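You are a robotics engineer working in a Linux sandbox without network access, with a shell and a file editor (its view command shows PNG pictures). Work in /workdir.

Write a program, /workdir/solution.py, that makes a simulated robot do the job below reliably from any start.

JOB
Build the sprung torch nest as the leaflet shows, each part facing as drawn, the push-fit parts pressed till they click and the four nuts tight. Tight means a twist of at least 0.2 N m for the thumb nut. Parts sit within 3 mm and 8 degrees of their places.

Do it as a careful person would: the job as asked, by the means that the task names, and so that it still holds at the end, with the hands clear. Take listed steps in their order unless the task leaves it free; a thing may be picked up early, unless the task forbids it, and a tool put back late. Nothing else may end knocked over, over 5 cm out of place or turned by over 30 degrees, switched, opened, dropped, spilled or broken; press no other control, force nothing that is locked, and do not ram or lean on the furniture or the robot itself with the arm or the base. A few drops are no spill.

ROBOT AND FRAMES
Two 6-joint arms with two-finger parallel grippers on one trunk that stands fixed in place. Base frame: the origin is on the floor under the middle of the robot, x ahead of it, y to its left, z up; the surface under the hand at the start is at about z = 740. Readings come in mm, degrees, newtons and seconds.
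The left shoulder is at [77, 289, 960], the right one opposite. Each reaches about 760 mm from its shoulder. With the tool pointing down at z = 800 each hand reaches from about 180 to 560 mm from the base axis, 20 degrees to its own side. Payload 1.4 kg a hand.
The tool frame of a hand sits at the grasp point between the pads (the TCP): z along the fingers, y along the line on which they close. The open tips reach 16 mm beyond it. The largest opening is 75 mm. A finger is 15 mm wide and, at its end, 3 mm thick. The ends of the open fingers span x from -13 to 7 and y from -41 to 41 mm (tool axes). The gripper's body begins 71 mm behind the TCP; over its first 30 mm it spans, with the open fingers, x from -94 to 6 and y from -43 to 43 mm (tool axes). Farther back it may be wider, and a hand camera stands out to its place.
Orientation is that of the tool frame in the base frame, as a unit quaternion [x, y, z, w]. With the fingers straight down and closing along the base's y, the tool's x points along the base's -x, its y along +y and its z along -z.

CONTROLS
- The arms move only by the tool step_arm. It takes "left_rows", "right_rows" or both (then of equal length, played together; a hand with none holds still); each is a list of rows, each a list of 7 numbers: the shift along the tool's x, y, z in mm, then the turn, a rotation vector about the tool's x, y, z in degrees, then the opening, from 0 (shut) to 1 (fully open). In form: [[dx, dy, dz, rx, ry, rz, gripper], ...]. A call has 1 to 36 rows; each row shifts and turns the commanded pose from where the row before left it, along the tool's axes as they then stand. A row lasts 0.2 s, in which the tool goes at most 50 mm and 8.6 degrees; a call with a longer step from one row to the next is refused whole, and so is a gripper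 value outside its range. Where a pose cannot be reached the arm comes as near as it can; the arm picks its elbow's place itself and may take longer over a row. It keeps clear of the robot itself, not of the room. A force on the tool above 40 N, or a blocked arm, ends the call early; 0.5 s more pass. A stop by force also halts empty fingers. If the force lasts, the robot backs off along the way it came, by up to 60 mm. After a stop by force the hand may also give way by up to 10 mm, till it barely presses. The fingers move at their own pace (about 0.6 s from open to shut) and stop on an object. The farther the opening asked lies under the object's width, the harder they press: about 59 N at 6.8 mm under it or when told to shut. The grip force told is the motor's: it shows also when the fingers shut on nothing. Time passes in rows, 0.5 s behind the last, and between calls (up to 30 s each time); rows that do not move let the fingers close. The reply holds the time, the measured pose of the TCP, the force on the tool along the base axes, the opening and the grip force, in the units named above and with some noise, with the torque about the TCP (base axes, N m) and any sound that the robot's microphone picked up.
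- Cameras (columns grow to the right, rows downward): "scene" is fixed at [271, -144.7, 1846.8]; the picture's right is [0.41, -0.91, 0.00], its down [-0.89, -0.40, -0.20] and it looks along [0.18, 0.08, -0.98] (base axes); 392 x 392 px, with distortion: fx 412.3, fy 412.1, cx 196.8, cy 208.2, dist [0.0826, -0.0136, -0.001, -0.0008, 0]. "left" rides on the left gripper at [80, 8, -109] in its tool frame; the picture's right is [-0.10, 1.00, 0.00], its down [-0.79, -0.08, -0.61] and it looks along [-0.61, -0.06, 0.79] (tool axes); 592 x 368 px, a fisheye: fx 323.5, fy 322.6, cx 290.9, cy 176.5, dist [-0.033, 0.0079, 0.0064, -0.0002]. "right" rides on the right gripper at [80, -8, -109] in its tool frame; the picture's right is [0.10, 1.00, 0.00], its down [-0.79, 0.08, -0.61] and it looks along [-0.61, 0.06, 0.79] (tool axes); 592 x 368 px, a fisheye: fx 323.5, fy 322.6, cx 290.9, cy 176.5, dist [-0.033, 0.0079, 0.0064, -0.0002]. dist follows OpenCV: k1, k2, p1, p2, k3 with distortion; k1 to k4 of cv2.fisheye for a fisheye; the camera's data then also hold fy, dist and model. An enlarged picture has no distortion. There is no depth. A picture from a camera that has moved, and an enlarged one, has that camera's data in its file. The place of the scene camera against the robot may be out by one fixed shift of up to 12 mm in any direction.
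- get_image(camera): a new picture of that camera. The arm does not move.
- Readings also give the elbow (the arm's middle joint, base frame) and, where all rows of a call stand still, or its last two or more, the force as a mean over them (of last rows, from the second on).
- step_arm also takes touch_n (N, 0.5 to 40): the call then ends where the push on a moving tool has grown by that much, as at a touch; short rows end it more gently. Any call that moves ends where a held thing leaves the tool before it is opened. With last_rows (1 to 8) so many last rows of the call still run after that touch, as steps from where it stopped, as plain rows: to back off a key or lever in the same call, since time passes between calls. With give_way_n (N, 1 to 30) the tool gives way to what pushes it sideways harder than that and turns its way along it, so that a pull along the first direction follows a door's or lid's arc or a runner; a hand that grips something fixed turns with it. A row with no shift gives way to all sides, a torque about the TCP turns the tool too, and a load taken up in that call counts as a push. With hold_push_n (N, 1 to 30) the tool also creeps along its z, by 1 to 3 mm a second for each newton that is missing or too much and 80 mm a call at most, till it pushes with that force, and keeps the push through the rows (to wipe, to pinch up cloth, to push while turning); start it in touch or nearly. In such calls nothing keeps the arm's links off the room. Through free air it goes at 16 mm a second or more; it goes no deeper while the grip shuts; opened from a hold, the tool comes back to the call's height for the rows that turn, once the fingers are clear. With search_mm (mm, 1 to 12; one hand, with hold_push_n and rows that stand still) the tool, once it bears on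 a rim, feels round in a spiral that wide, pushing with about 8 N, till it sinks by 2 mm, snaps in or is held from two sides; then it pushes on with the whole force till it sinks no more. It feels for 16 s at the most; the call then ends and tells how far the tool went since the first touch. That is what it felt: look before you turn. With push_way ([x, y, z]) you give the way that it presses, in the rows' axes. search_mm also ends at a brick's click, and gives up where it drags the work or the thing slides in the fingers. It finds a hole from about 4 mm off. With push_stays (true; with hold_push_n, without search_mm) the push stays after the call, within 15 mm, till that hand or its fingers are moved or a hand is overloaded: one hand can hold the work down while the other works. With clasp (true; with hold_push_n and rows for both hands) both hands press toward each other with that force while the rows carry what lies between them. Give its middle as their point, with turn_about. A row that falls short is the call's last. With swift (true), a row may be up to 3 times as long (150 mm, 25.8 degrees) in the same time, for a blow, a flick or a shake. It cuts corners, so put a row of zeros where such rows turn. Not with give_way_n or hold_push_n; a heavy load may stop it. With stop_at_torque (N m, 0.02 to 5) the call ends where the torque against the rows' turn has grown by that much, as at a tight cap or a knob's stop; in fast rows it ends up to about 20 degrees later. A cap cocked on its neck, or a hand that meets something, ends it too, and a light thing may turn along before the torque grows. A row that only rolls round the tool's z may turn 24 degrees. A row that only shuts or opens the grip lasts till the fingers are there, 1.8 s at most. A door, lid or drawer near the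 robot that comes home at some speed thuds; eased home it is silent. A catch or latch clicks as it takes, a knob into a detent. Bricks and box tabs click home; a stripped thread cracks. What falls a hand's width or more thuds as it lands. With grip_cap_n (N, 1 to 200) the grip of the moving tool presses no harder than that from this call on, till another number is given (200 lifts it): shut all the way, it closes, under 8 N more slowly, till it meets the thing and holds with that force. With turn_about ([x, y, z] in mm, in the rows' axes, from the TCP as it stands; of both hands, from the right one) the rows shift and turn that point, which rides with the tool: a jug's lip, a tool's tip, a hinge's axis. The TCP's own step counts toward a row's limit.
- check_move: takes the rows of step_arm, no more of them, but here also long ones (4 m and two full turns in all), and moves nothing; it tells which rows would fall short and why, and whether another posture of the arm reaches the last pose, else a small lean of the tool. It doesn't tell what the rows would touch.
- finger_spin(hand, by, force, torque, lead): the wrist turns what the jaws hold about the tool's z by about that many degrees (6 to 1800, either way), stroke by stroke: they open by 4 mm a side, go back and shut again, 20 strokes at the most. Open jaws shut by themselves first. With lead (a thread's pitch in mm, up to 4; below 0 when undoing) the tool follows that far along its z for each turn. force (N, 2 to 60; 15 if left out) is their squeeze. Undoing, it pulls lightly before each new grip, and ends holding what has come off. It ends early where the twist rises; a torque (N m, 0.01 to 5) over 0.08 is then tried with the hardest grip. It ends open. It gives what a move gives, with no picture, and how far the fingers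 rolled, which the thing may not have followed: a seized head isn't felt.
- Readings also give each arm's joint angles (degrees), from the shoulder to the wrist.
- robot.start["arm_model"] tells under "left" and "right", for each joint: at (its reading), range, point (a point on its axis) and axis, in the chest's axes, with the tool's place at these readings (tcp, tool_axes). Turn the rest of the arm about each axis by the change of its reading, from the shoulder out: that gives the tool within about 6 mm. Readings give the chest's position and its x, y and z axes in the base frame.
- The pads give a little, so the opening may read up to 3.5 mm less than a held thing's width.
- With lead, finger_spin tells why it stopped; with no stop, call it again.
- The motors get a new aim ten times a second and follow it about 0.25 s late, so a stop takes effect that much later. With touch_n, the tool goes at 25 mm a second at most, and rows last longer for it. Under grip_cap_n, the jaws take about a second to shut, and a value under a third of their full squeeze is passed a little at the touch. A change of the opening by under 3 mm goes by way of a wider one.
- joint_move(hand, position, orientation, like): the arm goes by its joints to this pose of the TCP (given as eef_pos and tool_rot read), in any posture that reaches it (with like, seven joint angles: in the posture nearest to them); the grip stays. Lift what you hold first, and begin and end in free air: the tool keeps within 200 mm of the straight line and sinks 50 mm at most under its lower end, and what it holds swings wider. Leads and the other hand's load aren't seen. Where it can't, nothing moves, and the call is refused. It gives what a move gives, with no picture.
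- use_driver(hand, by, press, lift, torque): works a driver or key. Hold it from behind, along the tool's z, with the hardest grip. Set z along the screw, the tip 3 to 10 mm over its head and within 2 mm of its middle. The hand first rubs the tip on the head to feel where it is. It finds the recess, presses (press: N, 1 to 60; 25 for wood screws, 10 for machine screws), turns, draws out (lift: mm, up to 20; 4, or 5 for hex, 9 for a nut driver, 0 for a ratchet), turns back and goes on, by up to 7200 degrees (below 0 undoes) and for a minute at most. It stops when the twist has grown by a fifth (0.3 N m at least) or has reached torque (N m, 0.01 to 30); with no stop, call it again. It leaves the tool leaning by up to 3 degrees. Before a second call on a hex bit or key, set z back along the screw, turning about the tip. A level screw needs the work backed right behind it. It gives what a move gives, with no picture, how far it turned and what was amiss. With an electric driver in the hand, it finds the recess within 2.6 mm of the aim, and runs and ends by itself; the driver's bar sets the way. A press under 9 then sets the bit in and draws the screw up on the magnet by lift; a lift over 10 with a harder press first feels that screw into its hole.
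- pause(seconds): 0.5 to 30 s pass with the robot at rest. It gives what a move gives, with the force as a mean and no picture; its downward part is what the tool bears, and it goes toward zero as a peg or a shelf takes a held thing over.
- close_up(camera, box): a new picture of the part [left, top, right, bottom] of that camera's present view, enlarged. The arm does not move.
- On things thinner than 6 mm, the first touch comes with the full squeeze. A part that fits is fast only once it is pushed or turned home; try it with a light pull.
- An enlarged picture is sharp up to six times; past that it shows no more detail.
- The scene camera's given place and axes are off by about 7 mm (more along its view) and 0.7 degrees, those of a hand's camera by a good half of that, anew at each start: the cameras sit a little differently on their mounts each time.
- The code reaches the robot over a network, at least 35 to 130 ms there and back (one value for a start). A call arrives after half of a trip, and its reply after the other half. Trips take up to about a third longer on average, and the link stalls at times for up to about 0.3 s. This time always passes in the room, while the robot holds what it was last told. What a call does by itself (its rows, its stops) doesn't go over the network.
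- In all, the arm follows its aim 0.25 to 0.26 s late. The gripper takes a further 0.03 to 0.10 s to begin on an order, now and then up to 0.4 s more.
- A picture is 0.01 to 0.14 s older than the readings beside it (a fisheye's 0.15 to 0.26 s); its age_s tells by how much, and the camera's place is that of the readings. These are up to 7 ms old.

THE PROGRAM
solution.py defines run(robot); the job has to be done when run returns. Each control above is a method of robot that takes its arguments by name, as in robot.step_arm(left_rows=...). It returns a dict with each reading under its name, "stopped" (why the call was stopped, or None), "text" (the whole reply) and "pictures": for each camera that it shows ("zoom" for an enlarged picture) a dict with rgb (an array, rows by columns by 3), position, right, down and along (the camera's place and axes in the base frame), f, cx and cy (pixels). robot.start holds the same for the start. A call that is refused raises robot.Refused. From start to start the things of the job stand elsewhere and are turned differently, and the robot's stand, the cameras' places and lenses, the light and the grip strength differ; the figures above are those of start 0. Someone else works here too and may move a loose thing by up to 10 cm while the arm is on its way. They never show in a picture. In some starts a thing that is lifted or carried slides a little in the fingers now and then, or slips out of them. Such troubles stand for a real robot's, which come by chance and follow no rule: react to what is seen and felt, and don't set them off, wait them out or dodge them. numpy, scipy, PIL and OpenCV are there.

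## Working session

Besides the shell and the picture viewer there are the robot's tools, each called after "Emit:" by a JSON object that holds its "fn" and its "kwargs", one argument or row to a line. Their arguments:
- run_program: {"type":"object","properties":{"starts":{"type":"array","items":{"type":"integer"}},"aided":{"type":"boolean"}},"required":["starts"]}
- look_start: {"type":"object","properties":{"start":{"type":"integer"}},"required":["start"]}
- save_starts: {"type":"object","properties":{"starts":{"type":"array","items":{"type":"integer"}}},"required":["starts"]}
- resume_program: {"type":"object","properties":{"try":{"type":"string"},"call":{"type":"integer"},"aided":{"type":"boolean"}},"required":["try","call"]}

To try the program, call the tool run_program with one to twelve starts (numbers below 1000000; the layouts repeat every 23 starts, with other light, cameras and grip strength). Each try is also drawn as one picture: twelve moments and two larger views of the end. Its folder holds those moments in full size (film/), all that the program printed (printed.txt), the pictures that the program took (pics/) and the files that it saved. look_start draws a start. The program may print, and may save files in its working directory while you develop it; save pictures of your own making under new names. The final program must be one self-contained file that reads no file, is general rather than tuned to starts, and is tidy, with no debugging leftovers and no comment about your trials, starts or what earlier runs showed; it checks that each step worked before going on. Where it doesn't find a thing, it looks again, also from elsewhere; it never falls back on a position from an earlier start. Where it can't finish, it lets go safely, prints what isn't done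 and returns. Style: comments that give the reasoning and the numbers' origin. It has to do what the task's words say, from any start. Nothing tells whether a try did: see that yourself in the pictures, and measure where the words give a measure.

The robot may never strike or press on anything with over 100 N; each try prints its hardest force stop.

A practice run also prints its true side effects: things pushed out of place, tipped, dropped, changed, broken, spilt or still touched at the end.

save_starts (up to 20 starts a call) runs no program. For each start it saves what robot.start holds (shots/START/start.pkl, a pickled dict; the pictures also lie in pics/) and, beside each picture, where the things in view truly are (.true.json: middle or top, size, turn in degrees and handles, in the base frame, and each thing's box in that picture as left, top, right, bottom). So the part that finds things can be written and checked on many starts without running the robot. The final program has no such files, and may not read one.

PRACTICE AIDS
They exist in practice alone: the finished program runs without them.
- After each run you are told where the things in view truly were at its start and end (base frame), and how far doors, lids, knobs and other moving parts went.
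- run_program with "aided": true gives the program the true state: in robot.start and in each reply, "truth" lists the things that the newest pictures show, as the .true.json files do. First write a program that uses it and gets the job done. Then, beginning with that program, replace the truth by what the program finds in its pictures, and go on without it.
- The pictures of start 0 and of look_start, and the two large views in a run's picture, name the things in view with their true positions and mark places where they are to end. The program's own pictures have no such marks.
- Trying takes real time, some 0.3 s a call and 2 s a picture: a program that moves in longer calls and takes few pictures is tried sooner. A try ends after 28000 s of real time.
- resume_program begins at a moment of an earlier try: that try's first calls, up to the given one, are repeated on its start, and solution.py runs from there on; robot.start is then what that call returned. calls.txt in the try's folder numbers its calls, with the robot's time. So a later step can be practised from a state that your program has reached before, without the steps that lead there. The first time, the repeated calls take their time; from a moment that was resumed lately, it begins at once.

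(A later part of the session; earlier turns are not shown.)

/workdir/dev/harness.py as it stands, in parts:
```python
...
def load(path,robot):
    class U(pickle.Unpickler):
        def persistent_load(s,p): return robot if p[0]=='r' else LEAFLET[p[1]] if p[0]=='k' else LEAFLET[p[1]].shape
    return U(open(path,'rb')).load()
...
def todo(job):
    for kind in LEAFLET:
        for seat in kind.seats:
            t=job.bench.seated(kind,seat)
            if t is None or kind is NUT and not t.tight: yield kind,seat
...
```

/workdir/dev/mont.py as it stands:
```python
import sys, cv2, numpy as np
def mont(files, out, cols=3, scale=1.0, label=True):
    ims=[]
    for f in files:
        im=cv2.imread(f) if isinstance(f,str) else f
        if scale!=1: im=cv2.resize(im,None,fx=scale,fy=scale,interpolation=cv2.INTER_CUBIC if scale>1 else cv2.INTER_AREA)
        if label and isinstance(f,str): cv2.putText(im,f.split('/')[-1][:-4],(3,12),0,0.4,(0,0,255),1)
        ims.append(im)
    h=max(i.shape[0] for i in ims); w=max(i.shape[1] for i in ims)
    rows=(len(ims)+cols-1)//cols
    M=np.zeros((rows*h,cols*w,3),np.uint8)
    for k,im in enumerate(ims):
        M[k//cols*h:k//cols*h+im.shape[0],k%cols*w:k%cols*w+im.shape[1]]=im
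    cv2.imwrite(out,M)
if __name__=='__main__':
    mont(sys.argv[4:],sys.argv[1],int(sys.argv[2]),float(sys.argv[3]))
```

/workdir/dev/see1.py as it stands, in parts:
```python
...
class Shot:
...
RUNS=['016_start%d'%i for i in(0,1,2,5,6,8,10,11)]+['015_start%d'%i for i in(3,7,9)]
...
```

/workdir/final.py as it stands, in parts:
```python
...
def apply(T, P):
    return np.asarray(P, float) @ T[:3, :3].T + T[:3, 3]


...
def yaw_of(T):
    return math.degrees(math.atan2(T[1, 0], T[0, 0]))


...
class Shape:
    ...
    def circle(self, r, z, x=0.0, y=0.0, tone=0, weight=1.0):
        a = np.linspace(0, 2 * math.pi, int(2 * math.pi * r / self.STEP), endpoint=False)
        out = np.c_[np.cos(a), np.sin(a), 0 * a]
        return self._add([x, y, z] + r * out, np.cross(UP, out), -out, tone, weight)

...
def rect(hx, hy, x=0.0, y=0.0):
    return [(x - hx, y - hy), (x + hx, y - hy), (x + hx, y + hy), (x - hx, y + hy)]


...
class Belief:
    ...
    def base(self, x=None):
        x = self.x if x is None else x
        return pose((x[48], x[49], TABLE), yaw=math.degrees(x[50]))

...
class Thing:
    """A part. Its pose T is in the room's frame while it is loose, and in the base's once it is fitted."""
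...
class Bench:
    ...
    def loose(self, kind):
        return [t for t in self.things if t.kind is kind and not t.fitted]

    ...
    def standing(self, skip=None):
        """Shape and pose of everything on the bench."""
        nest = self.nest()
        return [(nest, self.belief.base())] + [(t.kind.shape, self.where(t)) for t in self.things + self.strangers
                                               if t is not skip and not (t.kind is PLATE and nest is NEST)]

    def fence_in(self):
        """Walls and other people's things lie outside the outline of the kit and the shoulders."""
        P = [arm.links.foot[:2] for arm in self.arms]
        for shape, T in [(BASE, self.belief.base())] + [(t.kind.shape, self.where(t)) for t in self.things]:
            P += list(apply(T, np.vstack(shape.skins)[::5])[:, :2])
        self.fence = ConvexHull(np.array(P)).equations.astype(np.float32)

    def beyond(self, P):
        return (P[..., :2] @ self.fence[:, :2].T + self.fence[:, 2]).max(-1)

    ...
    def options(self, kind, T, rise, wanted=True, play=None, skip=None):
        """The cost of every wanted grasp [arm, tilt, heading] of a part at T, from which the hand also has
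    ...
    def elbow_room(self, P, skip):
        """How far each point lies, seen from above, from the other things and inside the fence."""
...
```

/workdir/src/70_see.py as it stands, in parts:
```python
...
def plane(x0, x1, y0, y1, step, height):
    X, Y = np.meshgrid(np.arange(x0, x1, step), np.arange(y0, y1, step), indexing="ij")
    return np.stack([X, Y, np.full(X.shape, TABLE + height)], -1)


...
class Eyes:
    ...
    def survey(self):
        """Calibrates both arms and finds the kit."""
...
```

```bash
cd /workdir; for s in 0 1 2; do echo "=== $s"; python3 dev/lg.py 039_start$s | cut -c1-700; done
```

```text
=== 0

22 36s stock 19
22 36s limit switch right last (353,-170) h40 t25 (563,-116) h5 t25 | L0.87
24 54s limit switch right [ 375. -150.] (363,-168) h59 t10 (375,-150) h-30 t10 | L0.80 put down [-3.8  4.  -0.2  0.8  0.6  0.1]
34 74s limit switch right last (368,-154) h60 t25 (563,-115) h-15 t25 | L0.89 (0.5,-1.6,c11.4,1°) peck (1.6,4.6,c0.4,1°) rests 0.5 peck (3.1,3.9,c0.2,1°) rests 0.3 peck (3.7,3.1,c0.1,0°) rests 0.2 peck (3.7,4.3,c0.0,0°) rests 0.0 peck (2.6,4.3,c-0.0,1°) rests -0.0 peck (1.3,0.5,c-1.2,2°) harder heard: snap (0.8,0.1,c-6.7,2°)♪snap SEATED s0.50/2.5 E0.86/z1.4
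74 160s stop buffer right last (556,10) h30 t30 (512,-104) h25 t30 | L0.98 (-0.3,2.7,c12.7,1°) peck (-0.3,0.0,c-10.8,1°) heard: snap down1.1♪snap SEATED E1.00/z0.0
94 196s stop buffer right last (345,52) h50 t30 (612,-131) h15 t30 | L0.97 (2.4,0.9,c12.5,0°) peck heard: snap (0.2,0.6,c-12.3,0°)♪snap SEATED E0.95/z-0.2
111 227s red spring right last (489,38) h40 t25 (471,-127) h25 t25 | L0.89 (-1.3,-0.2,c13.3,0°) peck (-1.4,-0.8,c-14.7,2°) down-0.3 SEATED E0.75/z0.2
129 261s red spring left last (439,249) h80 t40 (487,-56) h-35 t40 | L0.87 s0.67/6.1 (-3.5,-1.7,c5.6,1°) peck (-0.5,-1.7,c-15.7,1°) down0.3 SEATED s0.50/2.1 E0.69/z0.6
148 301s blue spring right last (424,28) h40 t35 (634,-174) h15 t35 | L0.88 (-1.5,1.8,c15.9,1°) peck (-1.1,-1.2,c-22.1,2°) down-0.6 SEATED E0.73/z0.3
167 339s blue spring left [425. 150.] (420,176) h-20 t10 (425,150) h-20 t10 | L0.87 put down [-3.9  1.1 -1.4  0.4  0.9  0.1]
180 364s blue spring right last (417,146) h50 t40 (651,-108) h15 t40 | L0.88 (-1.1,0.2,c5.7,1°) peck (-1.1,-1.3,c-18.3,2°) down-0.3 SEATED E0.73/z0.0
199 399s plate left [375. 100.] (644,127) h-7 t40 (370,104) h-40 t40 | L0.66 h0.62/1.5 put down [-0.6  2.2 -1.   0.5  0.2  0.1]
214 433s plate right last (377,98) h140 t30 (564,-121) h75 t30 | L0.76 (-0.3,0.1,c5.8,1°) peck (-2.3,-1.7,c-19.7,1°) (0.8,-0.2,c-29.4,0°) worst 1.3 (0.8,-0.3,c-29.6,0°) worst 1.0 SEATED E0.80/z-0.1
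241 482s guide bush right last (356,-44) h40 t10 (473,-126) h24 t10 | L0.00
Trouble with the guide bush: the guide bush is not where it was seen nest 0.76 [-1.   0.1 -0.7 -0.   0.2  0.1]
266 527s stock 18
292 572s stock 19
292 572s guide bush right last (432,-0) h40 t10 (472,-126) h25 t10 | L0.91 (-1.1,0.4,c12.5,1°) peck s0.53/1.2 (-0.1,0.4,c-18.0,2°) down6.5 P7:5.2 P11:4.3 P14:3.4 SEATED E0.88/z6.0
Trouble with the guide bush: the guide bush stands 6.0 mm above its seat
317 617s guide bush right last (473,-126) h24 t10 (472,-126) h24 t10 | L0.89 (0.5,0.8,c12.0,1°) peck (-0.3,0.2,c-16.0,1°) down-0.0 P7:-1.2 P11:-1.9 P14:-2.6 SEATED E0.85/z-0.0
338 648s guide bush right last (751,-377) h-20 t53 (629,-174) h14 t53 | L0.82
340 654s guide bush right last (759,-387) h-10 t53 (629,-174) h14 t53 | L0.80 h0.82/4.3 s0.54/1.2 (3.4,0.8,c16.3,2°) s0.50/2.1 (-1.6,0.6,c6.7,1°) peck (-0.0,0.1,c-14.2,2°) down6.1 P7:5.2 P11:3.4 SEATED E0.86/z5.8
Trouble with the guide bush: the guide bush stands 5.8 mm above its seat
367 700s guide bush right last (633,-173) h4 t35 (633,-174) h14 t35 | L0.95 (0.9,0.1,c15.4,1°) peck s0.48/2.7 (0.1,-0.2,c-18.8,1°) down-1.8 P7:-2.8 P11:-4.1 P14:-4.9 SEATED E0.87/z-0.0
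388 734s guide bush right last (508,153) h60 t45 (649,-108) h14 t45 | L0.85 (-2.3,1.7,c12.7,0°) peck (-0.2,-0.1,c-16.3,2°) down-1.1 P7:-2.3 P11:-4.2 P14:-5.3 SEATED s0.54/5.4 E0.75/z-0.1
411 776s guide bush right last (319,-295) h-80 t30 (488,-63) h34 t30 | L0.91 (-1.0,-4.2,c12.2,0°) peck (0.4,0.1,c-15.4,3°) down0.8 P7:-0.0 P11:-0.7 P14:-1.7 SEATED s0.46/1.4 E0.92/z0.8
434 823s thumb nut right last (494,-287) h40 t0 (474,-126) h-26 t0 | L0.86 (0.3,3.1,c9.4,1°) peck (-0.5,-0.7,c-5.8,1°) down1.1 SEATED E0.87/z0.8 strokes right 10 460.0 320.0 E0.91/z0.5 0.11 0.05 0.09 0.10 E0.87/z-1.3 0.11 0.06 0.08 0.09 E0.87/z0.2 0.08 0.11 0.06 0.08 E0.91/z0.1 0.06 0.12 0.06 0.07 0.08 0.08 0.07 0.04 0.11 0.07 0.09 0.11 0.11 0.12 0.14 0.18 0.19 0.27 0.45 0.55 E0.88/z0.9
563 1088s thumb nut right last (622,-245) h10 t35 (633,-173) h15 t35 | L0.89 (-2.0,3.1,c7.2,1°) peck (-1.9,0.2,c-6.3,1°) down-0.6 SEATED E0.79/z-0.7 strokes right 45 440.0 340.0 E0.87/z-0.7 0.17 0.19 0.15 0.07 s0.52/1.6 E0.46/z0.2 0.16 0.15 0.22 0.16 E0.89/z-0.0 0.17 0.22 0.19 0.22 s0.53/0.6 E0.88/z0.0 0.25 0.12 0.16 0.14 s0.40/1.0 E0.88/z1.9 0.19 0.20 0.15 0.17 s0.40/1.5
Trouble with the thumb nut: the nest is not where it was nest 0.64 [-1.4 -1.  -1.2  0.   0.1 -0.3]
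722 1394s stock 18
748 1441s stock 19 strokes right 45 440.0 330.0 E0.87/z-2.1 0.13 0.10 0.16 0.08 0.09 0.15 0.10 0.18 -0.04 0.21 0.17 0.18 0.29 0.40 0.58 E0.90/z-0.1
777 1479s thumb nut right last (673,-288) h-30 t45 (650,-111) h24 t45 | L0.91 (-1.5,1.4,c12.1,1°) peck (5.0,-1.0,c-4.0,1°) down3.8 SEATED E0.12/z0.0
Trouble with the thumb nut: the thumb nut is not on its seat nest 0.63 [-1.6  0.3 -0.9  0.   0.1 -0.1]
820 1557s stock 17
846 1604s stock 18
846 1604s thumb nut right [400. -25.] (474,-344) h10 t0 (402,-24) h40 t0 | L0.89 put down [ 5.8  4.7  1.6  0.5 -2.  -0.3]
856 1634s thumb nut right last (397,-23) h40 t45 (648,-109) h14 t45 | L0.91 h0.93/2.5 s0.49/2.6 (-5.8,0.4,c2.0,4°) (-1.1,-0.1,c1.2,1°) peck (4.5,1.2,c-3.6,2°) rests -3.9 peck (4.1,0.9,c-3.0,2°) rests -2.9 h0.88/2.1 (2.1,1.5,c4.3,1°) peck (2.5,-1.7,c-3.2,1°) harder (2.3,-1.1,c-3.4,2°) rests -3.7 peck (2.2,-0.5,c-11.7,1°) down-4.0 SEATED E0.08/z3.9
Trouble with the thumb nut: the thumb nut is not on its seat nest 0.64 [-0.4  0.6 -1.4 -0.   0.2 -0.5]
922 1759s stock 18
948 1807s stock 18
Trouble with the thumb nut: no hand can bring the thumb nut to its place
Trouble with the thumb nut: no hand can bring the thumb nut to its place
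Trouble with the thumb nut: no hand can bring the thumb nut to its place
Trouble with the thumb nut: no hand can bring the thumb nut to its place
Trouble with the thumb nut: no hand can bring the thumb nut to its place
Trouble with the thumb nut: no hand can bring the thumb nut to its place
Trouble with the thumb nut: no hand can bring the thumb nut to its place
Traceback (most recent call last):
core.Trouble: ten tries did not fit the thumb nut END ['thumb nut', 'thumb nut', 'sensor', 'ring', 'tube']
=== 1

21 34s stock 19
21 34s limit switch left last (445,217) h-10 t40 (538,-107) h-41 t40 | L0.80
24 56s limit switch left [300. 100.] (456,221) h-16 t10 (300,100) h-90 t10 | L0.88 put down [-2.8  0.4  1.3  0.2  0.2 -0.1]
34 77s limit switch right last (297,97) h90 t25 (539,-111) h-1 t25 | L0.71 h0.76/2.7 (2.3,-0.9,c7.5,1°) peck (-3.1,3.1,c-0.4,2°) rests -0.0 peck heard: snap (0.1,1.6,c-6.9,2°)♪snap SEATED E0.83/z0.7
56 123s stop buffer right last (449,30) h40 t25 (541,-60) h29 t25 | L0.97 (-1.2,-0.7,c10.2,1°) peck heard: snap (-0.0,0.2,c-11.7,1°)♪snap SEATED E0.96/z0.2
73 153s stop buffer right last (445,120) h50 t30 (539,-164) h19 t30 | L0.14
Trouble with the stop buffer: the stop buffer is not where it was seen nest 0.79 [ 2.1 -0.6 -1.  -0.2 -0.2  0. ]
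98 197s stock 19
98 197s stop buffer right last (467,180) h40 t40 (536,-162) h-21 t40 | L0.99 (1.0,-2.0,c9.6,1°) peck heard: snap (-0.2,-0.1,c-11.6,1°)♪snap SEATED E0.95/z0.4
117 236s red spring right last (378,57) h50 t25 (507,-28) h30 t25 | L0.90 (-1.3,-1.2,c9.5,1°) peck (-0.5,-0.8,c-18.5,2°) down0.1 SEATED E0.75/z-0.1
135 267s red spring left last (541,173) h-10 t40 (572,-24) h-20 t40 | L0.87 (-0.7,1.2,c9.4,0°) peck (-2.4,0.8,c-17.8,2°) down-0.5 SEATED E0.68/z0.0
154 304s blue spring right last (397,-18) h40 t25 (505,-199) h10 t25 | L0.88 (-0.7,-0.7,c11.9,1°) peck (-1.6,-1.0,c-16.1,3°) down0.6 SEATED E0.75/z-0.2
175 343s blue spring left [450.  50.] (640,-12) h-60 t50 (442,54) h-30 t50 | L0.87 put down [-1.4 -1.9 -1.1 -0.6 -0.  -0.2]
186 371s blue spring right last (447,45) h40 t25 (573,-200) h9 t25 | L0.89 (-1.4,-3.2,c9.8,1°) peck (-2.1,-0.4,c-16.3,2°) down0.1 SEATED E0.74/z0.1
205 409s plate left last (650,140) h-1 t50 (535,-112) h-0 t50 | L0.67 h0.61/2.4 (2.9,0.8,c8.4,1°) peck (-0.9,-0.8,c-17.3,1°) (0.3,2.6,c-30.0,1°) worst 3.2 h0.52/4.0 (-2.0,-3.0,c-29.4,1°) worst 4.6 (-1.3,0.6,c-28.0,0°) worst 1.7 (-1.3,0.5,c-27.6,0°) worst 1.5 (-1.2,-0.3,c-28.6,0°) worst 1.3 SEATED E0.65/z-0.2
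242 465s guide bush right last (445,-106) h30 t25 (507,-28) h30 t25 | L0.92 (-0.4,-0.4,c11.3,1°) peck (0.5,0.5,c-19.5,1°) down5.4 P7:4.5 P11:-1.5 P14:-1.7 SEATED E0.93/z-0.3
264 504s guide bush right last (390,-169) h20 t18 (507,-198) h10 t18 | L0.92 (1.2,2.5,c12.3,0°) peck (-0.1,0.2,c-15.1,2°) down0.1 P7:-0.4 P11:-0.5 P14:-1.0 SEATED E0.89/z-0.5
285 539s guide bush right last (444,-320) h-0 t25 (573,-199) h10 t25 | L0.89 (-1.9,1.1,c13.2,0°) peck (-0.2,0.2,c-18.9,1°) down-0.2 P7:-0.9 P11:-1.5 P14:-1.9 SEATED E0.87/z-0.1
306 575s guide bush right last (395,-346) h-20 t35 (573,-29) h30 t35 | L0.92 (-0.9,-1.3,c12.4,1°) peck (-0.3,0.2,c-17.9,1°) down-0.2 P7:-0.4 P11:-1.2 P14:-2.0 SEATED E0.84/z-0.2
327 612s thumb nut right last (452,-257) h10 t25 (507,-27) h30 t25 | L0.86 (-2.6,-0.0,c9.4,1°) peck (-1.6,-0.4,c-5.9,1°) down0.6 SEATED E0.81/z-0.4 strokes right 35 190.0 50.0 E0.85/z-0.2 0.14 0.13 0.16 0.17 E0.85/z-0.7 0.19 0.07 0.13 0.13 E0.82/z-0.0 0.12 0.12 0.13 0.03 E0.88/z-0.1 0.15 0.16 0.13 0.06 0.10 0.10 0.12 0.12 0.07 0.13 0.11 0.08 0.14 0.11 0.13 0.07 0.14 0.09 0.11 0.17 0.01 0.11 0.14 0.15 0.25 0.24 0.39 0.35 0.44 0.68 s0.49/1.9 E0.83/z0.1
466 873s thumb nut right last (522,-300) h-0 t18 (507,-198) h10 t18 | L0.88 (1.3,2.3,c10.2,1°) peck (-0.8,-0.3,c-6.6,1°) down-0.3 SEATED E0.80/z-0.0 strokes right 10 180.0 40.0 E0.91/z-1.0 0.09 0.08 0.04 0.09 E0.89/z0.6 0.07 0.08 0.12 0.08 E0.90/z-0.0 0.11 0.08 0.05 0.10 E0.88/z0.1 0.05 0.08 0.08 0.09 0.05 0.11 0.10 0.06 0.07 0.06 0.09 0.03 0.05 0.10 0.15 0.16 0.22 0.29 0.38 0.44 0.44 0.55 E0.86/z0.4
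597 1131s thumb nut right last (642,-409) h-50 t50 (567,-200) h10 t50 | L0.90 (0.9,-0.1,c9.1,1°) peck (2.3,-4.7,c-4.1,2°) down2.3 SEATED E0.37/z2.2
Trouble with the thumb nut: the thumb nut is not on its seat nest 0.65 [ 2.5 -1.3 -0.4 -0.4 -0.2 -0.1]
640 1210s stock 18
666 1256s stock 18
666 1256s thumb nut right last (291,-268) h-80 t25 (571,-202) h9 t25 | L0.88 (-7.0,0.9,c12.4,0°) (-4.1,0.4,c5.7,1°) peck (-1.1,-3.0,c0.8,1°) rests 1.1 peck (-0.8,-3.4,c0.2,2°) rests 0.2 peck (-1.1,-4.0,c0.1,2°) rests 0.2 h0.91/1.6 (-3.2,3.0,c2.3,1°) peck (-0.4,-5.3,c1.0,1°) rests 1.4 peck (-0.1,0.2,c-6.7,1°) down-0.3 SEATED E0.79/z-0.4 strokes right 35 170.0 40.0 E0.85/z0.0 0.18 0.15 0.15 0.10 E0.84/z-0.3 0.14 0.12 0.06 0.10 s0.53/1.1 E0.86/z-0.1 0.12 0.14 0.11 0.12 E0.86/z-0.6 0.13 0.14 0.20 0.13 0.10 0.08 0.08 0.13 0.09 0.13 0.09 0.16 0.09 0.09 0.12 0.10 0.13 0.11 0.14 0.14 E0.88/z-0.0 0.14 0.10 0.13 0.13 0.16 0.21 0.35 0.49 0.57 E0.83/z-0.0
Trouble with the thumb nut: no thumb nut is to be seen nest 0.66 [ 1.4 -1.6 -0.2 -0.3 -0.3  0. ]
859 1630s stock 18
885 1678s stock 18
Trouble with the thumb nut: no thumb nut is to be seen nest 0.66 [ 0.2 -0.6 -0.7 -0.4 -0.3 -0.1]
908 1718s stock 18
934 1765s stock 18
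Trouble with the thumb nut: no thumb nut is to be seen nest 0.65 [ 0.2 -0.4 -0.6 -0.5 -0.2  0.1]
957 1804s stock 18
983 1850s stock 18
Trouble with the thumb nut: no thumb nut is to be seen nest 0.66 [ 0.4  0.8 -0.6 -0.3 -0.2 -0.2]
1006 1890s stock 18
1032 1935s stock 18
Trouble with the thumb nut: no thumb nut is to be seen nest 0.64 [ 0.5  0.1 -0.4 -0.4 -0.2  0. ]
1055 1974s stock 18
1081 2019s stock 18
Trouble with the thumb nut: no thumb nut is to be seen nest 0.65 [-0.6  0.1 -0.7 -0.4 -0.3  0. ]
1104 2058s stock 18
1130 2104s stock 18
Trouble with the thumb nut: no thumb nut is to be seen nest 0.65 [-0.3 -0.3 -0.7 -0.4 -0.2  0.1]
1153 2143s stock 18
1179 2188s stock 18
Trouble with the thumb nut: no thumb nut is to be seen nest 0.64 [-0.3 -0.4 -0.1 -0.3 -0.3  0.2]
1202 2227s stock 18
1228 2273s stock 18
Trouble with the thumb nut: no thumb nut is to be seen nest 0.64 [-0.2  1.  -0.3 -0.1 -0.3  0. ]
1251 2312s stock 18
1277 2358s stock 18
Trouble with the thumb nut: no thumb nut is to be seen nest 0.64 [ 0.7 -1.  -0.3 -0.5 -0.1 -0.1]
1300 2397s stock 18
1326 2443s stock 18
Traceback (most recent call last):
core.Trouble: ten tries did not fit the thumb nut END ['thumb nut', 'sensor', 'ring', 'tube']
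=== 2

22 37s stock 19
22 37s limit switch right last (685,-314) h-40 t50 (579,-66) h19 t50 | L0.79
24 55s limit switch right [ 475. -150.] (694,-312) h-63 t53 (466,-150) h-0 t53 | L0.76 h0.81/6.0 put down [-0.2  0.6 -1.  -0.2 -0.2 -0. ]
36 87s limit switch right last (475,-155) h90 t35 (581,-63) h-1 t35 | L0.87 (1.9,0.7,c12.7,1°) peck heard: snap (-0.2,0.3,c-6.3,1°)♪snap SEATED E0.71/z0.4
53 122s stop buffer left last (543,174) h-20 t35 (584,-6) h-41 t35 | L0.94 (-2.1,1.2,c11.8,0°) peck heard: snap (0.2,0.2,c-12.1,0°)♪snap SEATED E0.97/z0.9
71 158s stop buffer left last (526,301) h50 t50 (580,-110) h-31 t50 | L0.99 (0.3,-2.8,c10.7,1°) peck heard: snap (-0.2,0.1,c-11.1,1°)♪snap SEATED E0.98/z0.3
88 192s red spring left last (588,118) h-20 t30 (550,27) h-30 t30 | L0.82 h0.94/1.8 (-0.7,0.7,c12.0,1°) peck (-0.5,0.6,c-18.8,2°) down-0.9 SEATED E0.84/z1.3
108 230s red spring left last (458,154) h-20 t40 (616,26) h-20 t40 | L0.88 (-3.1,1.5,c9.2,1°) peck (-2.0,0.8,c-21.2,2°) down-1.0 SEATED E0.71/z-0.1
126 265s blue spring right last (402,69) h50 t25 (550,-149) h20 t25 | L0.86 (-0.8,-1.6,c8.8,1°) peck (-1.6,-1.6,c-15.9,2°) down0.7 SEATED E0.66/z1.1
145 302s blue spring left [400. 125.] (352,184) h-20 t10 (400,125) h-30 t10 | L0.91 put down [-5.2  1.  -1.   0.4  1.1 -0.2]
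158 327s blue spring right last (391,122) h50 t35 (616,-150) h20 t35 | L0.88 (0.0,-3.1,c12.0,1°) peck (-1.2,-1.8,c-18.2,1°) down-0.6 SEATED E0.71/z0.2
179 367s plate left last (699,151) h-2 t50 (579,-62) h-0 t50 | L0.64 h0.48/4.1 (0.6,-5.2,c-1.8,1°) peck (1.9,0.2,c-0.1,1°) rests -0.0 peck (-0.6,-5.3,c-18.2,2°) (-0.6,-2.5,c-25.5,1°) worst 4.4 (0.6,-2.2,c-24.7,1°) worst 3.5 h0.49/0.1 (0.7,-2.3,c-27.1,1°) worst 4.0 h0.49/0.0 (0.7,-2.4,c-27.1,1°) worst 4.0 h0.49/0.0 (0.7,-2.5,c-27.2,1°) worst 3.9 SEATED E0.49/z0.3
220 434s guide bush left last (413,-88) h-50 t30 (550,28) h-30 t30 | L0.92 s0.41/2.8 (1.5,3.3,c15.1,2°) peck (-0.2,1.4,c-15.2,4°) down5.6 P7:3.9 P11:-3.1 P14:-4.1 SEATED s0.53/3.7 E0.92/z2.5
Trouble with the guide bush: the guide bush stands 2.5 mm above its seat
243 476s guide bush left last (551,28) h-41 t30 (551,27) h-31 t30 | L0.88 s0.53/1.1 (-1.3,-3.3,c11.7,1°) peck s0.44/3.1 (-1.3,0.7,c-18.4,1°) down0.5 P7:-0.9 P11:-2.4 P14:-3.3 SEATED E0.87/z-0.1
264 508s guide bush right last (496,-221) h10 t25 (550,-149) h19 t25 | L0.92 (2.4,-1.3,c11.1,1°) peck (0.7,0.4,c-14.8,1°) down6.2 P7:4.9 P11:3.9 P14:2.7 SEATED E0.91/z6.0
Trouble with the guide bush: the guide bush stands 6.0 mm above its seat
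288 552s guide bush right last (550,-149) h20 t25 (550,-149) h20 t25 | L0.90 (-0.1,-0.4,c8.4,2°) (0.5,0.5,c9.4,1°) peck (-0.3,0.7,c-17.9,2°) down5.1 P7:3.9 P11:2.5 jolt P14:-0.4 SEATED E0.87/z-0.2
312 587s guide bush right last (506,-276) h-0 t35 (616,-150) h20 t35 | L0.89 (-2.5,-1.9,c11.9,0°) peck (-0.3,0.1,c-18.6,2°) down0.0 P7:-1.3 P11:-3.0 P14:-3.9 SEATED E0.90/z-0.2
335 627s guide bush left last (360,-39) h-50 t40 (616,28) h-30 t40 | L0.84 (-1.4,-1.9,c15.0,1°) peck (0.3,-0.8,c-19.1,1°) down-0.2 P7:-2.1 P11:-3.6 P14:-5.1 SEATED s0.40/1.2 E0.94/z1.3
357 670s thumb nut left last (464,31) h-40 t30 (550,27) h-30 t30 | L0.93 h0.85/1.7 s0.51/1.2 (-0.6,0.8,c8.2,1°) peck s0.54/2.4 (0.4,0.7,c-7.3,1°) down0.1 SEATED s0.53/1.8 E0.75/z-0.8 strokes left 40 120.0 0.0 E0.83/z-1.0 0.15 0.16 0.15 0.11 E0.83/z0.2 0.19 0.13 0.19 0.18 E0.82/z-0.1 0.16 0.14 0.20 0.17 E0.83/z0.1 0.19 0.16 0.15 0.21 E0.80/z0.2 0.14 0.11 0.05 0.09 0.13 0.17 0.20 0.20 0.10 0.13 0.09 0.13 0.13 0.17 0.22 0.26 0.06 0.17 0.33 0.44 0.55 s0.54/1.4 E0.89/z-0.2
506 946s thumb nut right last (408,-217) h10 t25 (550,-149) h20 t25 | L0.85 s0.45/0.7 (0.5,0.0,c10.6,0°) peck (-1.8,-0.5,c-6.0,1°) down1.3 SEATED E0.78/z-0.6 strokes right 30 180.0 40.0 E0.89/z-1.1 0.15 0.18 0.14 0.18 E0.85/z0.2 0.16 0.04 0.14 0.14 E0.83/z0.0 0.19 0.15 0.17 0.16 s0.53/2.1 E0.82/z1.7 0.18 0.15 0.14 0.51 E0.82/z-1.1
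Trouble with the thumb nut: no hand can bring the thumb nut to its place
Trouble with the thumb nut: no hand can bring the thumb nut to its place
Trouble with the thumb nut: no hand can bring the thumb nut to its place
Trouble with the thumb nut: no hand can bring the thumb nut to its place
Trouble with the thumb nut: no hand can bring the thumb nut to its place
Trouble with the thumb nut: no hand can bring the thumb nut to its place
Trouble with the thumb nut: no hand can bring the thumb nut to its place
Trouble with the thumb nut: no hand can bring the thumb nut to its place
Trouble with the thumb nut: no hand can bring the thumb nut to its place
Trouble with the thumb nut: no hand can bring the thumb nut to its place
Traceback (most recent call last):
core.Trouble: ten tries did not fit the thumb nut END ['thumb nut', 'thumb nut', 'sensor', 'ring', 'tube']
```

```bash
cd /workdir; cat src/10_geom.py src/20_shape.py | head -240; ls runs/039_start3 runs/039_start11; cat dev/t2.py dev/ed.py
```

```text
import itertools
import math

import cv2
import numpy as np
from scipy.spatial import ConvexHull
from scipy.spatial.transform import Rotation

cv2.setNumThreads(1)

TABLE = 740.0                       # height of the bench, from the task
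UP = np.array([0.0, 0.0, 1.0])


# ---------------------------------------------------------------- poses (4 x 4, mm)

def turn(v):
    """Rotation matrix of a rotation vector in radians."""
    return cv2.Rodrigues(np.asarray(v, float))[0]


def unturn(R):
    """Rotation vector in radians of a rotation matrix."""
    return Rotation.from_matrix(R[:3, :3]).as_rotvec()


def pose(p=(0, 0, 0), R=None, yaw=0.0):
    T = np.eye(4)
    T[:3, :3] = turn(UP * math.radians(yaw)) if R is None else R
    T[:3, 3] = p
    return T


def inv(T):
    return pose(-T[:3, :3].T @ T[:3, 3], T[:3, :3].T)


def apply(T, P):
    return np.asarray(P, float) @ T[:3, :3].T + T[:3, 3]


def nudge(x):
    """Pose of six numbers: a shift, then a rotation vector."""
    return pose(x[:3], turn(x[3:]))


def six(T):
    return np.r_[T[:3, 3], unturn(T)]


def shifted(T, d):
    return pose(T[:3, 3] + d, T[:3, :3])


def yaw_of(T):
    return math.degrees(math.atan2(T[1, 0], T[0, 0]))


def lean_of(T):
    return math.degrees(math.acos(np.clip(T[2, 2], -1, 1)))


def wrap(a, period=360.0):
    return (a + period / 2) % period - period / 2


def unit(v):
    return v / np.maximum(np.linalg.norm(v, axis=-1, keepdims=True), 1e-9)


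def norm(v):
    return float(np.linalg.norm(v))


def attitude(heading, tilt):
    """Tool axes with the closing line level: the camera looks toward heading, and the
    fingers swing from straight down by tilt toward that heading (degrees)."""
    return turn(UP * math.radians(heading)) @ turn([0, -math.radians(tilt), 0]) @ np.diag([-1.0, 1, -1])
# ---------------------------------------------------------------- shapes

class Shape:
    """A rigid thing as convex solids, which hide and obstruct, and the edges that a picture shows.
    An edge's tone says whether its inner side is brighter (1), darker (-1) or either (0)."""
    STEP = 0.4                      # mm between edge points, one pixel of a hand camera at the fingers

    def __init__(self):
        self.solids, self.skins, self.sides = [], [], []    # planes and surface points of each solid; flanks
        self.edges = np.zeros((0, 11))          # point, direction, inward, tone, weight
        self.prisms = []                        # x, y, half length, half width, rounding, top

    def hull(self, points):
        points = np.array(points, float)
        self.solids.append(np.unique(np.round(ConvexHull(points).equations, 5), axis=0))
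        if len(points) <= 8:                    # a fisheye bends long edges, so corners alone won't do
            points = np.vstack([np.linspace(a, b, 7) for a, b in itertools.combinations(points, 2)])
        self.skins.append(points)
        return self

    def block(self, x0, x1, y0, y1, z0, z1):
        self.prisms.append(((x0 + x1) / 2, (y0 + y1) / 2, (x1 - x0) / 2, (y1 - y0) / 2, 0, z1))
        return self.hull(list(itertools.product((x0, x1), (y0, y1), (z0, z1))))

    def drum(self, r, z0, z1, x=0.0, y=0.0, weight=1.0):
        a = np.arange(16) * math.pi / 8
        if weight:
            self.sides.append((x, y, r, z0, z1, weight))
        self.prisms.append((x, y, 0, 0, r, z1))
        return self.hull([(x + r * c, y + r * s, z) for c, s in zip(np.cos(a), np.sin(a)) for z in (z0, z1)])

    def sleeve(self, inner, outer, top, weight=1.0):
        """A hollow drum, made of twelve staves."""
        for a in np.arange(12) * math.pi / 6:
            self.hull([(r * math.cos(b), r * math.sin(b), z) for r in (inner + 0.8, outer)
                       for b in (a - 0.01, a + 0.54) for z in (0, top)])
        self.sides.append((0, 0, outer, 0, top, weight))
        self.prisms.append((0, 0, 0, 0, outer, top))
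        return self

    def _add(self, P, D, N, tone, weight):
        rest = np.tile([tone, weight], (len(P), 1))
        self.edges = np.vstack([self.edges, np.c_[P, np.broadcast_to(D, P.shape), np.broadcast_to(N, P.shape), rest]])
        return self

    def line(self, a, b, inward=(0, 0, 0), tone=0, weight=1.0, trim=1.0):
        a, b = np.array(a, float), np.array(b, float)
        s = np.arange(trim, norm(b - a) - trim, self.STEP)[:, None]
        return self._add(a + s * unit(b - a), unit(b - a), inward, tone, weight)

    def loop(self, xy, z, tone=0, weight=1.0, trim=1.0, inward=None):
        """A level outline through corners given anticlockwise."""
        for a, b in zip(xy, xy[1:] + xy[:1]):
            self.line((*a, z), (*b, z), inward or unit(np.array([a[1] - b[1], b[0] - a[0], 0.0])), tone, weight, trim)
        return self

    def circle(self, r, z, x=0.0, y=0.0, tone=0, weight=1.0):
        a = np.linspace(0, 2 * math.pi, int(2 * math.pi * r / self.STEP), endpoint=False)
        out = np.c_[np.cos(a), np.sin(a), 0 * a]
        return self._add([x, y, z] + r * out, np.cross(UP, out), -out, tone, weight)

    def roller(self, r, x, z, y0, y1, weight=1.0):
        """A drum that lies along y, with the rims of both its ends."""
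        a = np.linspace(0, 2 * math.pi, 64, endpoint=False)
        out = np.c_[np.cos(a), 0 * a, np.sin(a)]
        for y in (y0, y1):
            self._add([x, y, z] + r * out, np.cross([0, 1, 0], out), -out, 0, weight)
        self.prisms.append((x, (y0 + y1) / 2, r, (y1 - y0) / 2, 0, z + r))
        return self.hull(np.vstack([[x, y, z] + r * out[::4] for y in (y0, y1)]))

    def casing(self, hx, hy, top):
        """A box with all its edges; highlights blur those of its top."""
        self.block(-hx, hx, -hy, hy, 0, top).loop(rect(hx, hy), top, trim=1.5, weight=0.6)
        for x, y in rect(hx, hy):
            self.line((x, y, 0), (x, y, top), trim=1.5)
        return self.loop(rect(hx, hy), 0, trim=1.5)

    def join(self, other, z):
        """Adds another shape, raised by z."""
        self.solids += [np.c_[planes[:, :3], planes[:, 3] - z * planes[:, 2]] for planes in other.solids]
        self.skins += [skin + UP * z for skin in other.skins]
        self.sides += [(x, y, r, z0 + z, z1 + z, weight) for x, y, r, z0, z1, weight in other.sides]
        self.prisms += [(*prism[:5], prism[5] + z) for prism in other.prisms]
        self.edges = np.vstack([self.edges, other.edges + np.eye(11)[2] * z])
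        return self

    def outline(self, eye):
        """All edges as seen from eye: the fixed ones and the flanks of the drums."""
        rows = [self.edges]
        for x, y, r, z0, z1, weight in self.sides:
            d = math.hypot(eye[0] - x, eye[1] - y)
            if d > 1.2 * r:
                z = np.arange(z0 + 0.8, z1 - 0.8, self.STEP)
                for side in (-1, 1):
                    a = math.atan2(eye[1] - y, eye[0] - x) + side * math.acos(r / d)
                    c, s = math.cos(a), math.sin(a)
                    flank = np.tile([x + r * c, y + r * s, 0, 0, 0, 1, -c, -s, 0, 0, weight], (len(z), 1))
                    flank[:, 2] = z
                    rows.append(flank)
        return np.vstack(rows)

    def hides(self, eye, P, grow=-0.25):
        """Which points lie behind this shape, made larger by grow, as seen from eye."""
        out = np.zeros(len(P), bool)
        for planes in self.solids:
            start = planes[:, :3] @ eye + planes[:, 3] - grow
            rate = (P - eye) @ planes[:, :3].T
            t = -start / np.where(np.abs(rate) < 1e-9, 1e-9, rate)
            enter = np.where(rate < 0, t, 0).max(1)
            leave = np.where(rate >= 0, t, 1).min(1)
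            out |= enter < np.minimum(leave, 1)
        return out


def rect(hx, hy, x=0.0, y=0.0):
    return [(x - hx, y - hy), (x + hx, y - hy), (x + hx, y + hy), (x - hx, y + hy)]


def gripper_shape(width):
    """The hand in the tool frame, as the hand cameras show it. A finger has a straight edge at
    x = 7 and a sloping back, and thickens from 2.5 mm at its tip to 24 mm at its root."""
    g = Shape()
    for s in (-1, 1):
        def at(x, thick, z):
            return x, s * (width / 2 + thick), z

        def level(z, back, thick):
            return [at(x, t, z) for x in (7, back) for t in (0, thick)]
        g.hull(level(16, -6.5, 2.5) + level(-12, -29.5, 7.3))
        g.hull(level(-12, -29.5, 7.3) + level(-48, -60, 22.2) + level(-64, -92, 24))
        g.line(at(7, 2.5, 15), at(7, 7.3, -12), (0, -s, 0), -1).line(at(7, 7.3, -12), at(7, 22.2, -48), (0, -s, 0), -1)
        g.line(at(-7, 0, 15), at(-48.6, 1.9, -35), (1, 0, 0), -1)
        g.line(at(7, 0.5, 16), at(-6, 0, 16), (0, 0, -1), -1, 3, trim=0.5)
        g.line(at(7, 1.2, -5), at(7, 4.2, -55), weight=0.3)
    half = max(46, width / 2 + 24)
    return g.block(-94, 7, -half, half, -100, -58)


def hand_points(width):
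    """Points on the hand's outside in the tool frame, to keep it off things."""
    P = []
    for z in np.r_[16:-12:-4, -12:-65:-6.5]:
        back = np.interp(z, (-64, -48, -12, 16), (-92, -60, -29.5, -6.5))
        thick = np.interp(z, (-64, -48, -12, 16), (24, 22.2, 7.3, 2.5))
        P += [(x, s * (width / 2 + t), z) for x in np.linspace(7, back, 3 + int(-back / 12)) for s in (-1, 1) for t in (0, thick)]
    across = np.linspace(-1, 1, 13) * max(46, width / 2 + 24)
    P += [(x, y, -58) for x in np.linspace(-94, 7, 9) for y in across]
    P += [(x, y, z) for x in (-94, 7) for y in across for z in (-72, -86, -100)]
    P += [(x, y, -109) for x in range(10, 70, 8) for y in (-14, 0, 14)]                 # the camera's bracket
    P += [(80 + x, y, z - 109) for x in (-12, 0, 12) for y in (-20, -7, 7, 20) for z in (-18, -4, 8)]
    P += [(50 * math.cos(a) - 44, 50 * math.sin(a), z) for a in np.arange(12) * math.pi / 6 for z in range(-120, -290, -32)]
    return np.array(P, np.float32)
runs/039_start11:
calls.txt
ck_0022_survey.pkl
ck_0049_limit_switch.pkl
ck_0069_stop_buffer.pkl
ck_0086_stop_buffer.pkl
ck_0104_red_spring.pkl
ck_0122_red_spring.pkl
ck_0193_blue_spring.pkl
ck_0211_blue_spring.pkl
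ck_0316_plate.pkl
ck_0337_guide_bush.pkl
ck_0361_guide_bush.pkl
ck_0382_guide_bush.pkl
ck_0403_guide_bush.pkl
dbg
film
film.png
out.txt
pics
printed.txt
solution.py
texts.txt

runs/039_start3:
calls.txt
ck_0047_survey.pkl
ck_0067_limit_switch.pkl
ck_0084_stop_buffer.pkl
ck_0101_stop_buffer.pkl
ck_0119_red_spring.pkl
ck_0137_red_spring.pkl
ck_0155_blue_spring.pkl
ck_0173_blue_spring.pkl
ck_0213_plate.pkl
dbg
film
film.png
out.txt
pics
printed.txt
solution.py
texts.txt
from core import *
import time
from see1 import RUNS
class R:
    def __init__(s,d): s.start=d['start']
for run in RUNS[:int(sys.argv[1])]:
    d=pickle.load(open(f'../runs/{run}/data.pkl','rb')); job=Job(R(d)); arms={a.side:a for a in job.arms}
    def tour(v):
        out=[]
        for h,q,w,p,_ in d['pics']: a=arms[h]; a.q=q; a.width=w; out.append(Shot(a,p))
        return out
    job.eyes.tour=tour; job.eyes.survey(); b=job.bench
    for kind in LEAFLET:
        for seat in kind.seats:
            target=(job.belief.base()@seat)[:3,3]
            if not b.loose(kind): print('MISSING',kind.name); continue
            th=min(b.loose(kind),key=lambda t:norm(t.T[:3,3]-target)); th.looked_at=True
            for k in range(3):
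                t0=time.time()
                try: leg=b.plan(th,seat)
                except Trouble as e: print(e); break
                a=leg.arm; print(kind.name,a.side,leg.last,describe(a,th.T@leg.grasp),describe(a,(job.belief.base() if leg.last else np.eye(4))@leg.end@leg.grasp),'%.1fs'%(time.time()-t0))
                if leg.last: break
                th.T=leg.end
            th.fitted,th.T=True,seat
def sub(f,a,b,n=1):
    f='/workdir/src/'+f if '/' not in f else f
    s=open(f).read(); assert s.count(a)>=1,(f,a); open(f,'w').write(s.replace(a,b) if n==0 else s.replace(a,b,n))
def between(f,a,b,new):
    f='/workdir/src/'+f if '/' not in f else f
    s=open(f).read(); i=s.index(a); j=s.index(b,i) if b else len(s); open(f,'w').write(s[:i]+new+s[j:])
```

```bash
cd /workdir; cat > dev/why.py <<'E'
from harness import *
import glob
def last(run):
    f=sorted(glob.glob('/workdir/runs/%s/ck_*.pkl'%run))[-1]; job=load(f,None); return job
def plot(job,name):
    import cv2
    b=job.bench; im=np.full((700,1000,3),255,np.uint8)
    def px(p): return int(500-p[1]),int(850-p[0])
    for shape,T in b.standing():
        for x,y,hx,hy,r,top in shape.prisms:
            if r and not hx and not hy: cv2.circle(im,px(apply(T,[x,y,0])),int(r),(0,0,200),1)
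            else: cv2.polylines(im,[np.array([px(apply(T,[a,c,0])) for a,c in rect(hx+r,hy+r,x,y)])],True,(0,0,0),1)
    for t in b.things:
        if not t.fitted: cv2.putText(im,t.kind.name.split()[-1],px(t.T[:3,3]),0,0.4,(200,0,0))
    G=plane(150,850,-500,500,2,0); d=np.abs(b.beyond(G))<1
    for p in G[d]: im[min(699,px(p)[1]),min(999,px(p)[0])]=(0,150,0)
    cv2.imwrite('/workdir/v/%s.png'%name,im)
if __name__=='__main__':
  for run in sys.argv[1:]:
    job=last(run); b=job.bench; kind,seat=next(todo(job)); print('==',run,kind.name,job.belief.base()[:2,3],yaw_of(job.belief.base()))
    plot(job,'why_'+run)
    for th in b.loose(kind):
        take=b.options(kind,th.T,b.HOVER,True,b.PLAY_OPEN,th); free=b.options(kind,th.T,b.HOVER,True)
        print(' loose',th.T[:3,3],'take',take.min((1,2)),'free',free.min((1,2)),'room',b.elbow_room(th.T[None,:3,3],th))
    for k,s in todo(job):
        if k is kind:
            give=b.options(kind,job.belief.base()@s,kind.depth+15,TILTS[:,None]<60,b.PLAY_RELEASE,th); print(' seat',(job.belief.base()@s)[:2,3],give.min((1,2)))
E
cd dev; python3 why.py 039_start3 039_start4 039_start11 039_start2; cd ..; python3 dev/mont.py v/why.png 2 0.8 v/why_039_start3.png v/why_039_start4.png v/why_039_start11.png v/why_039_start2.png
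```

```text
== 039_start3 guide bush [ 574.13 -150.07] -94.92064488936488
 loose [384. -88. 740.] take [0. 0.] free [0. 0.] room [38.63]
 loose [ 392. -412.  740.] take [ inf 1.19] free [inf  0.] room [25.32]
 loose [668. -76. 740.] take [inf inf] free [2.35 0.51] room [35.47]
 loose [736. 144. 740.] take [2.29  inf] free [1.49  inf] room [25.16]
 seat [547.64 -61.47] [1.64 1.38]
 seat [ 532.88 -232.84] [6.68 1.36]
 seat [ 600.63 -238.67] [ inf 1.39]
 seat [615.39 -67.3 ] [2.31 1.61]
== 039_start4 guide bush [568.15 -63.54] -97.54485205870755
 loose [ 452. -248.  740.] take [inf  0.] free [inf  0.] room [65.59]
 loose [ 360. -136.  740.] take [inf  0.] free [inf  0.] room [46.4]
 loose [ 676. -204.  740.] take [ inf 0.34] free [ inf 0.34] room [38.62]
 loose [672.  16. 740.] take [inf inf] free [0.98 1.31] room [29.57]
 seat [545.74  26.18] [1.39 1.51]
 seat [ 523.15 -144.33] [2.01 1.36]
 seat [ 590.56 -153.26] [3.16 1.39]
 seat [613.15  17.25] [1.81 1.97]
== 039_start11 thumb nut [547.11 -53.68] -97.32900094544841
 loose [ 484. -252.  740.] take [3.23 0.22] free [1.48 0.  ] room [95.05]
 loose [ 364. -268.  740.] take [ inf 0.22] free [inf  0.] room [41.41]
 loose [ 312. -252.  740.] take [ inf 0.22] free [inf  0.] room [41.41]
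 loose [664. -52. 740.] take [inf inf] free [1.52 0.71] room [27.01]
 seat [524.36  35.95] [0.   0.11]
 seat [ 502.41 -134.64] [0.4 0. ]
 seat [ 569.86 -143.32] [1.07 0.01]
 seat [591.8   27.28] [0.47 0.46]
== 039_start2 thumb nut [588.31 -61.6 ] -90.29329811190092
 loose [ 328. -216.  740.] take [ inf 0.22] free [inf  0.] room [110.62]
 loose [684.  16. 740.] take [inf inf] free [1.16 1.69] room [43.6]
 seat [ 621.87 -147.77] [ inf 0.14]
 seat [622.75  24.22] [0.45 0.75]
```

View /workdir/v/why.png

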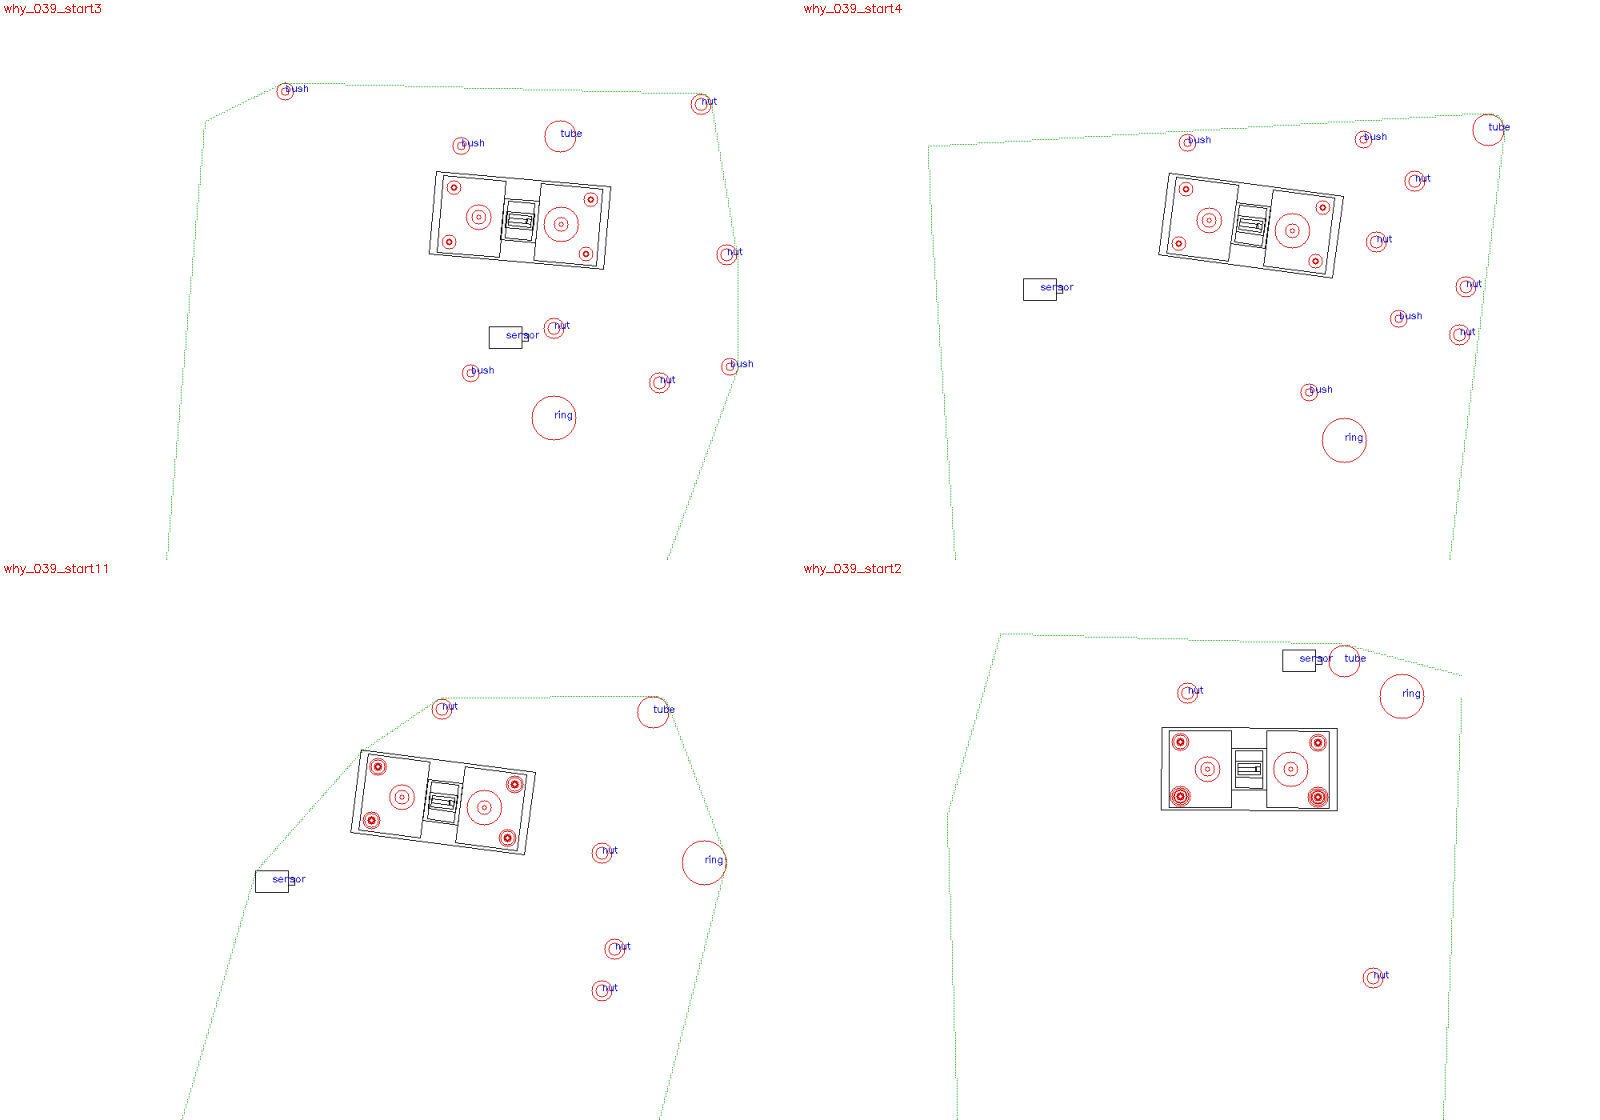

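```bash
cd /workdir; ls shots; grep -n RUNS dev/see1.py | head -3; cat > dev/early.py <<'E'
from core import *
import time
from see1 import RUNS
class R:
    def __init__(s,d): s.start=d['start']
def surveyed(run):
    f=f'/workdir/runs/{run}/job.pkl'
    d=pickle.load(open(f'/workdir/runs/{run}/data.pkl','rb')); job=Job(R(d)); arms={a.side:a for a in job.arms}
    def tour(v):
        out=[]
        for h,q,w,p,_ in d['pics']: a=arms[h]; a.q=q; a.width=w; out.append(Shot(a,p))
        return out
    if os.path.exists(f):
        x,L=pickle.load(open(f,'rb')); job.belief.x[:]=x; job.bench.things[:]=[Thing(LEAFLET[i],T) for i,T in L]; job.bench.fence_in()
    else:
        job.eyes.tour=tour; job.eyes.survey(); pickle.dump((job.belief.x,[(LEAFLET.index(t.kind),t.T) for t in job.bench.things]),open(f,'wb'))
    return job
if __name__=='__main__':
  import core; core.log=lambda *a:None
  for run in RUNS:
    job=surveyed(run); b=job.bench; print('==',run,job.belief.base()[:2,3])
    def take(t): return b.options(t.kind,t.T,b.HOVER,True,b.PLAY_OPEN,t).min()
    first={t:take(t) for t in b.things}
    for kind in LEAFLET:
        for seat in kind.seats:
            if not b.loose(kind): continue
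            th=min(b.loose(kind),key=take); c=take(th)
            if c>4 or first[th]>4: print('   ',kind.name,th.T[:2,3],apply(inv(job.belief.base()),th.T[:3,3])[:2],'first %.1f then %.1f'%(first[th],c))
            th.fitted,th.T=True,seat
E
cd dev; time python3 early.py
```

```text
0
1
10
11
2
3
4
5
6
7
8
9
38:RUNS=['016_start%d'%i for i in(0,1,2,5,6,8,10,11)]+['015_start%d'%i for i in(3,7,9)]
41:    for run in RUNS:
== 016_start0 [ 566.31 -116.97]
    guide bush [ 764. -384.] [ 262.71 -203.41] first 4.7 then 4.7
== 016_start1 [ 541.84 -111.  ]
== 016_start2 [585.69 -61.78]
    thumb nut [684.  20.] [-82.71  97.52] first inf then inf
    sensor [ 724. -120.] [ 56.9  138.86] first inf then inf
== 016_start5 [521.38 -80.21]
    sensor [644. -12.] [-70.27 121.45] first 1.3 then 4.4
== 016_start6 [551.99 -74.52]
    sensor [692. -20.] [-47.88 142.42] first 20.8 then inf
== 016_start8 [ 543.26 -104.45]
    thumb nut [676. -96.] [ -8.42 132.75] first 1.2 then 7.8
== 016_start10 [528.63 -56.88]
    stop buffer [660. -68.] [ 12.69 131.22] first inf then inf
== 016_start11 [546.64 -51.46]
    thumb nut [668. -48.] [-18.51 119.99] first 2.3 then inf
== 015_start3 [ 572.06 -150.28]
    guide bush [668. -76.] [-82.02  89.41] first 2.9 then inf
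== 015_start7 [ 530.21 -159.05]
== 015_start9 [ 599.63 -115.15]
    thumb nut [ 708. -196.] [ 88.58 102.15] first 9.8 then inf
real	4m9.766s
user	4m8.772s
sys	0m8.099s
```

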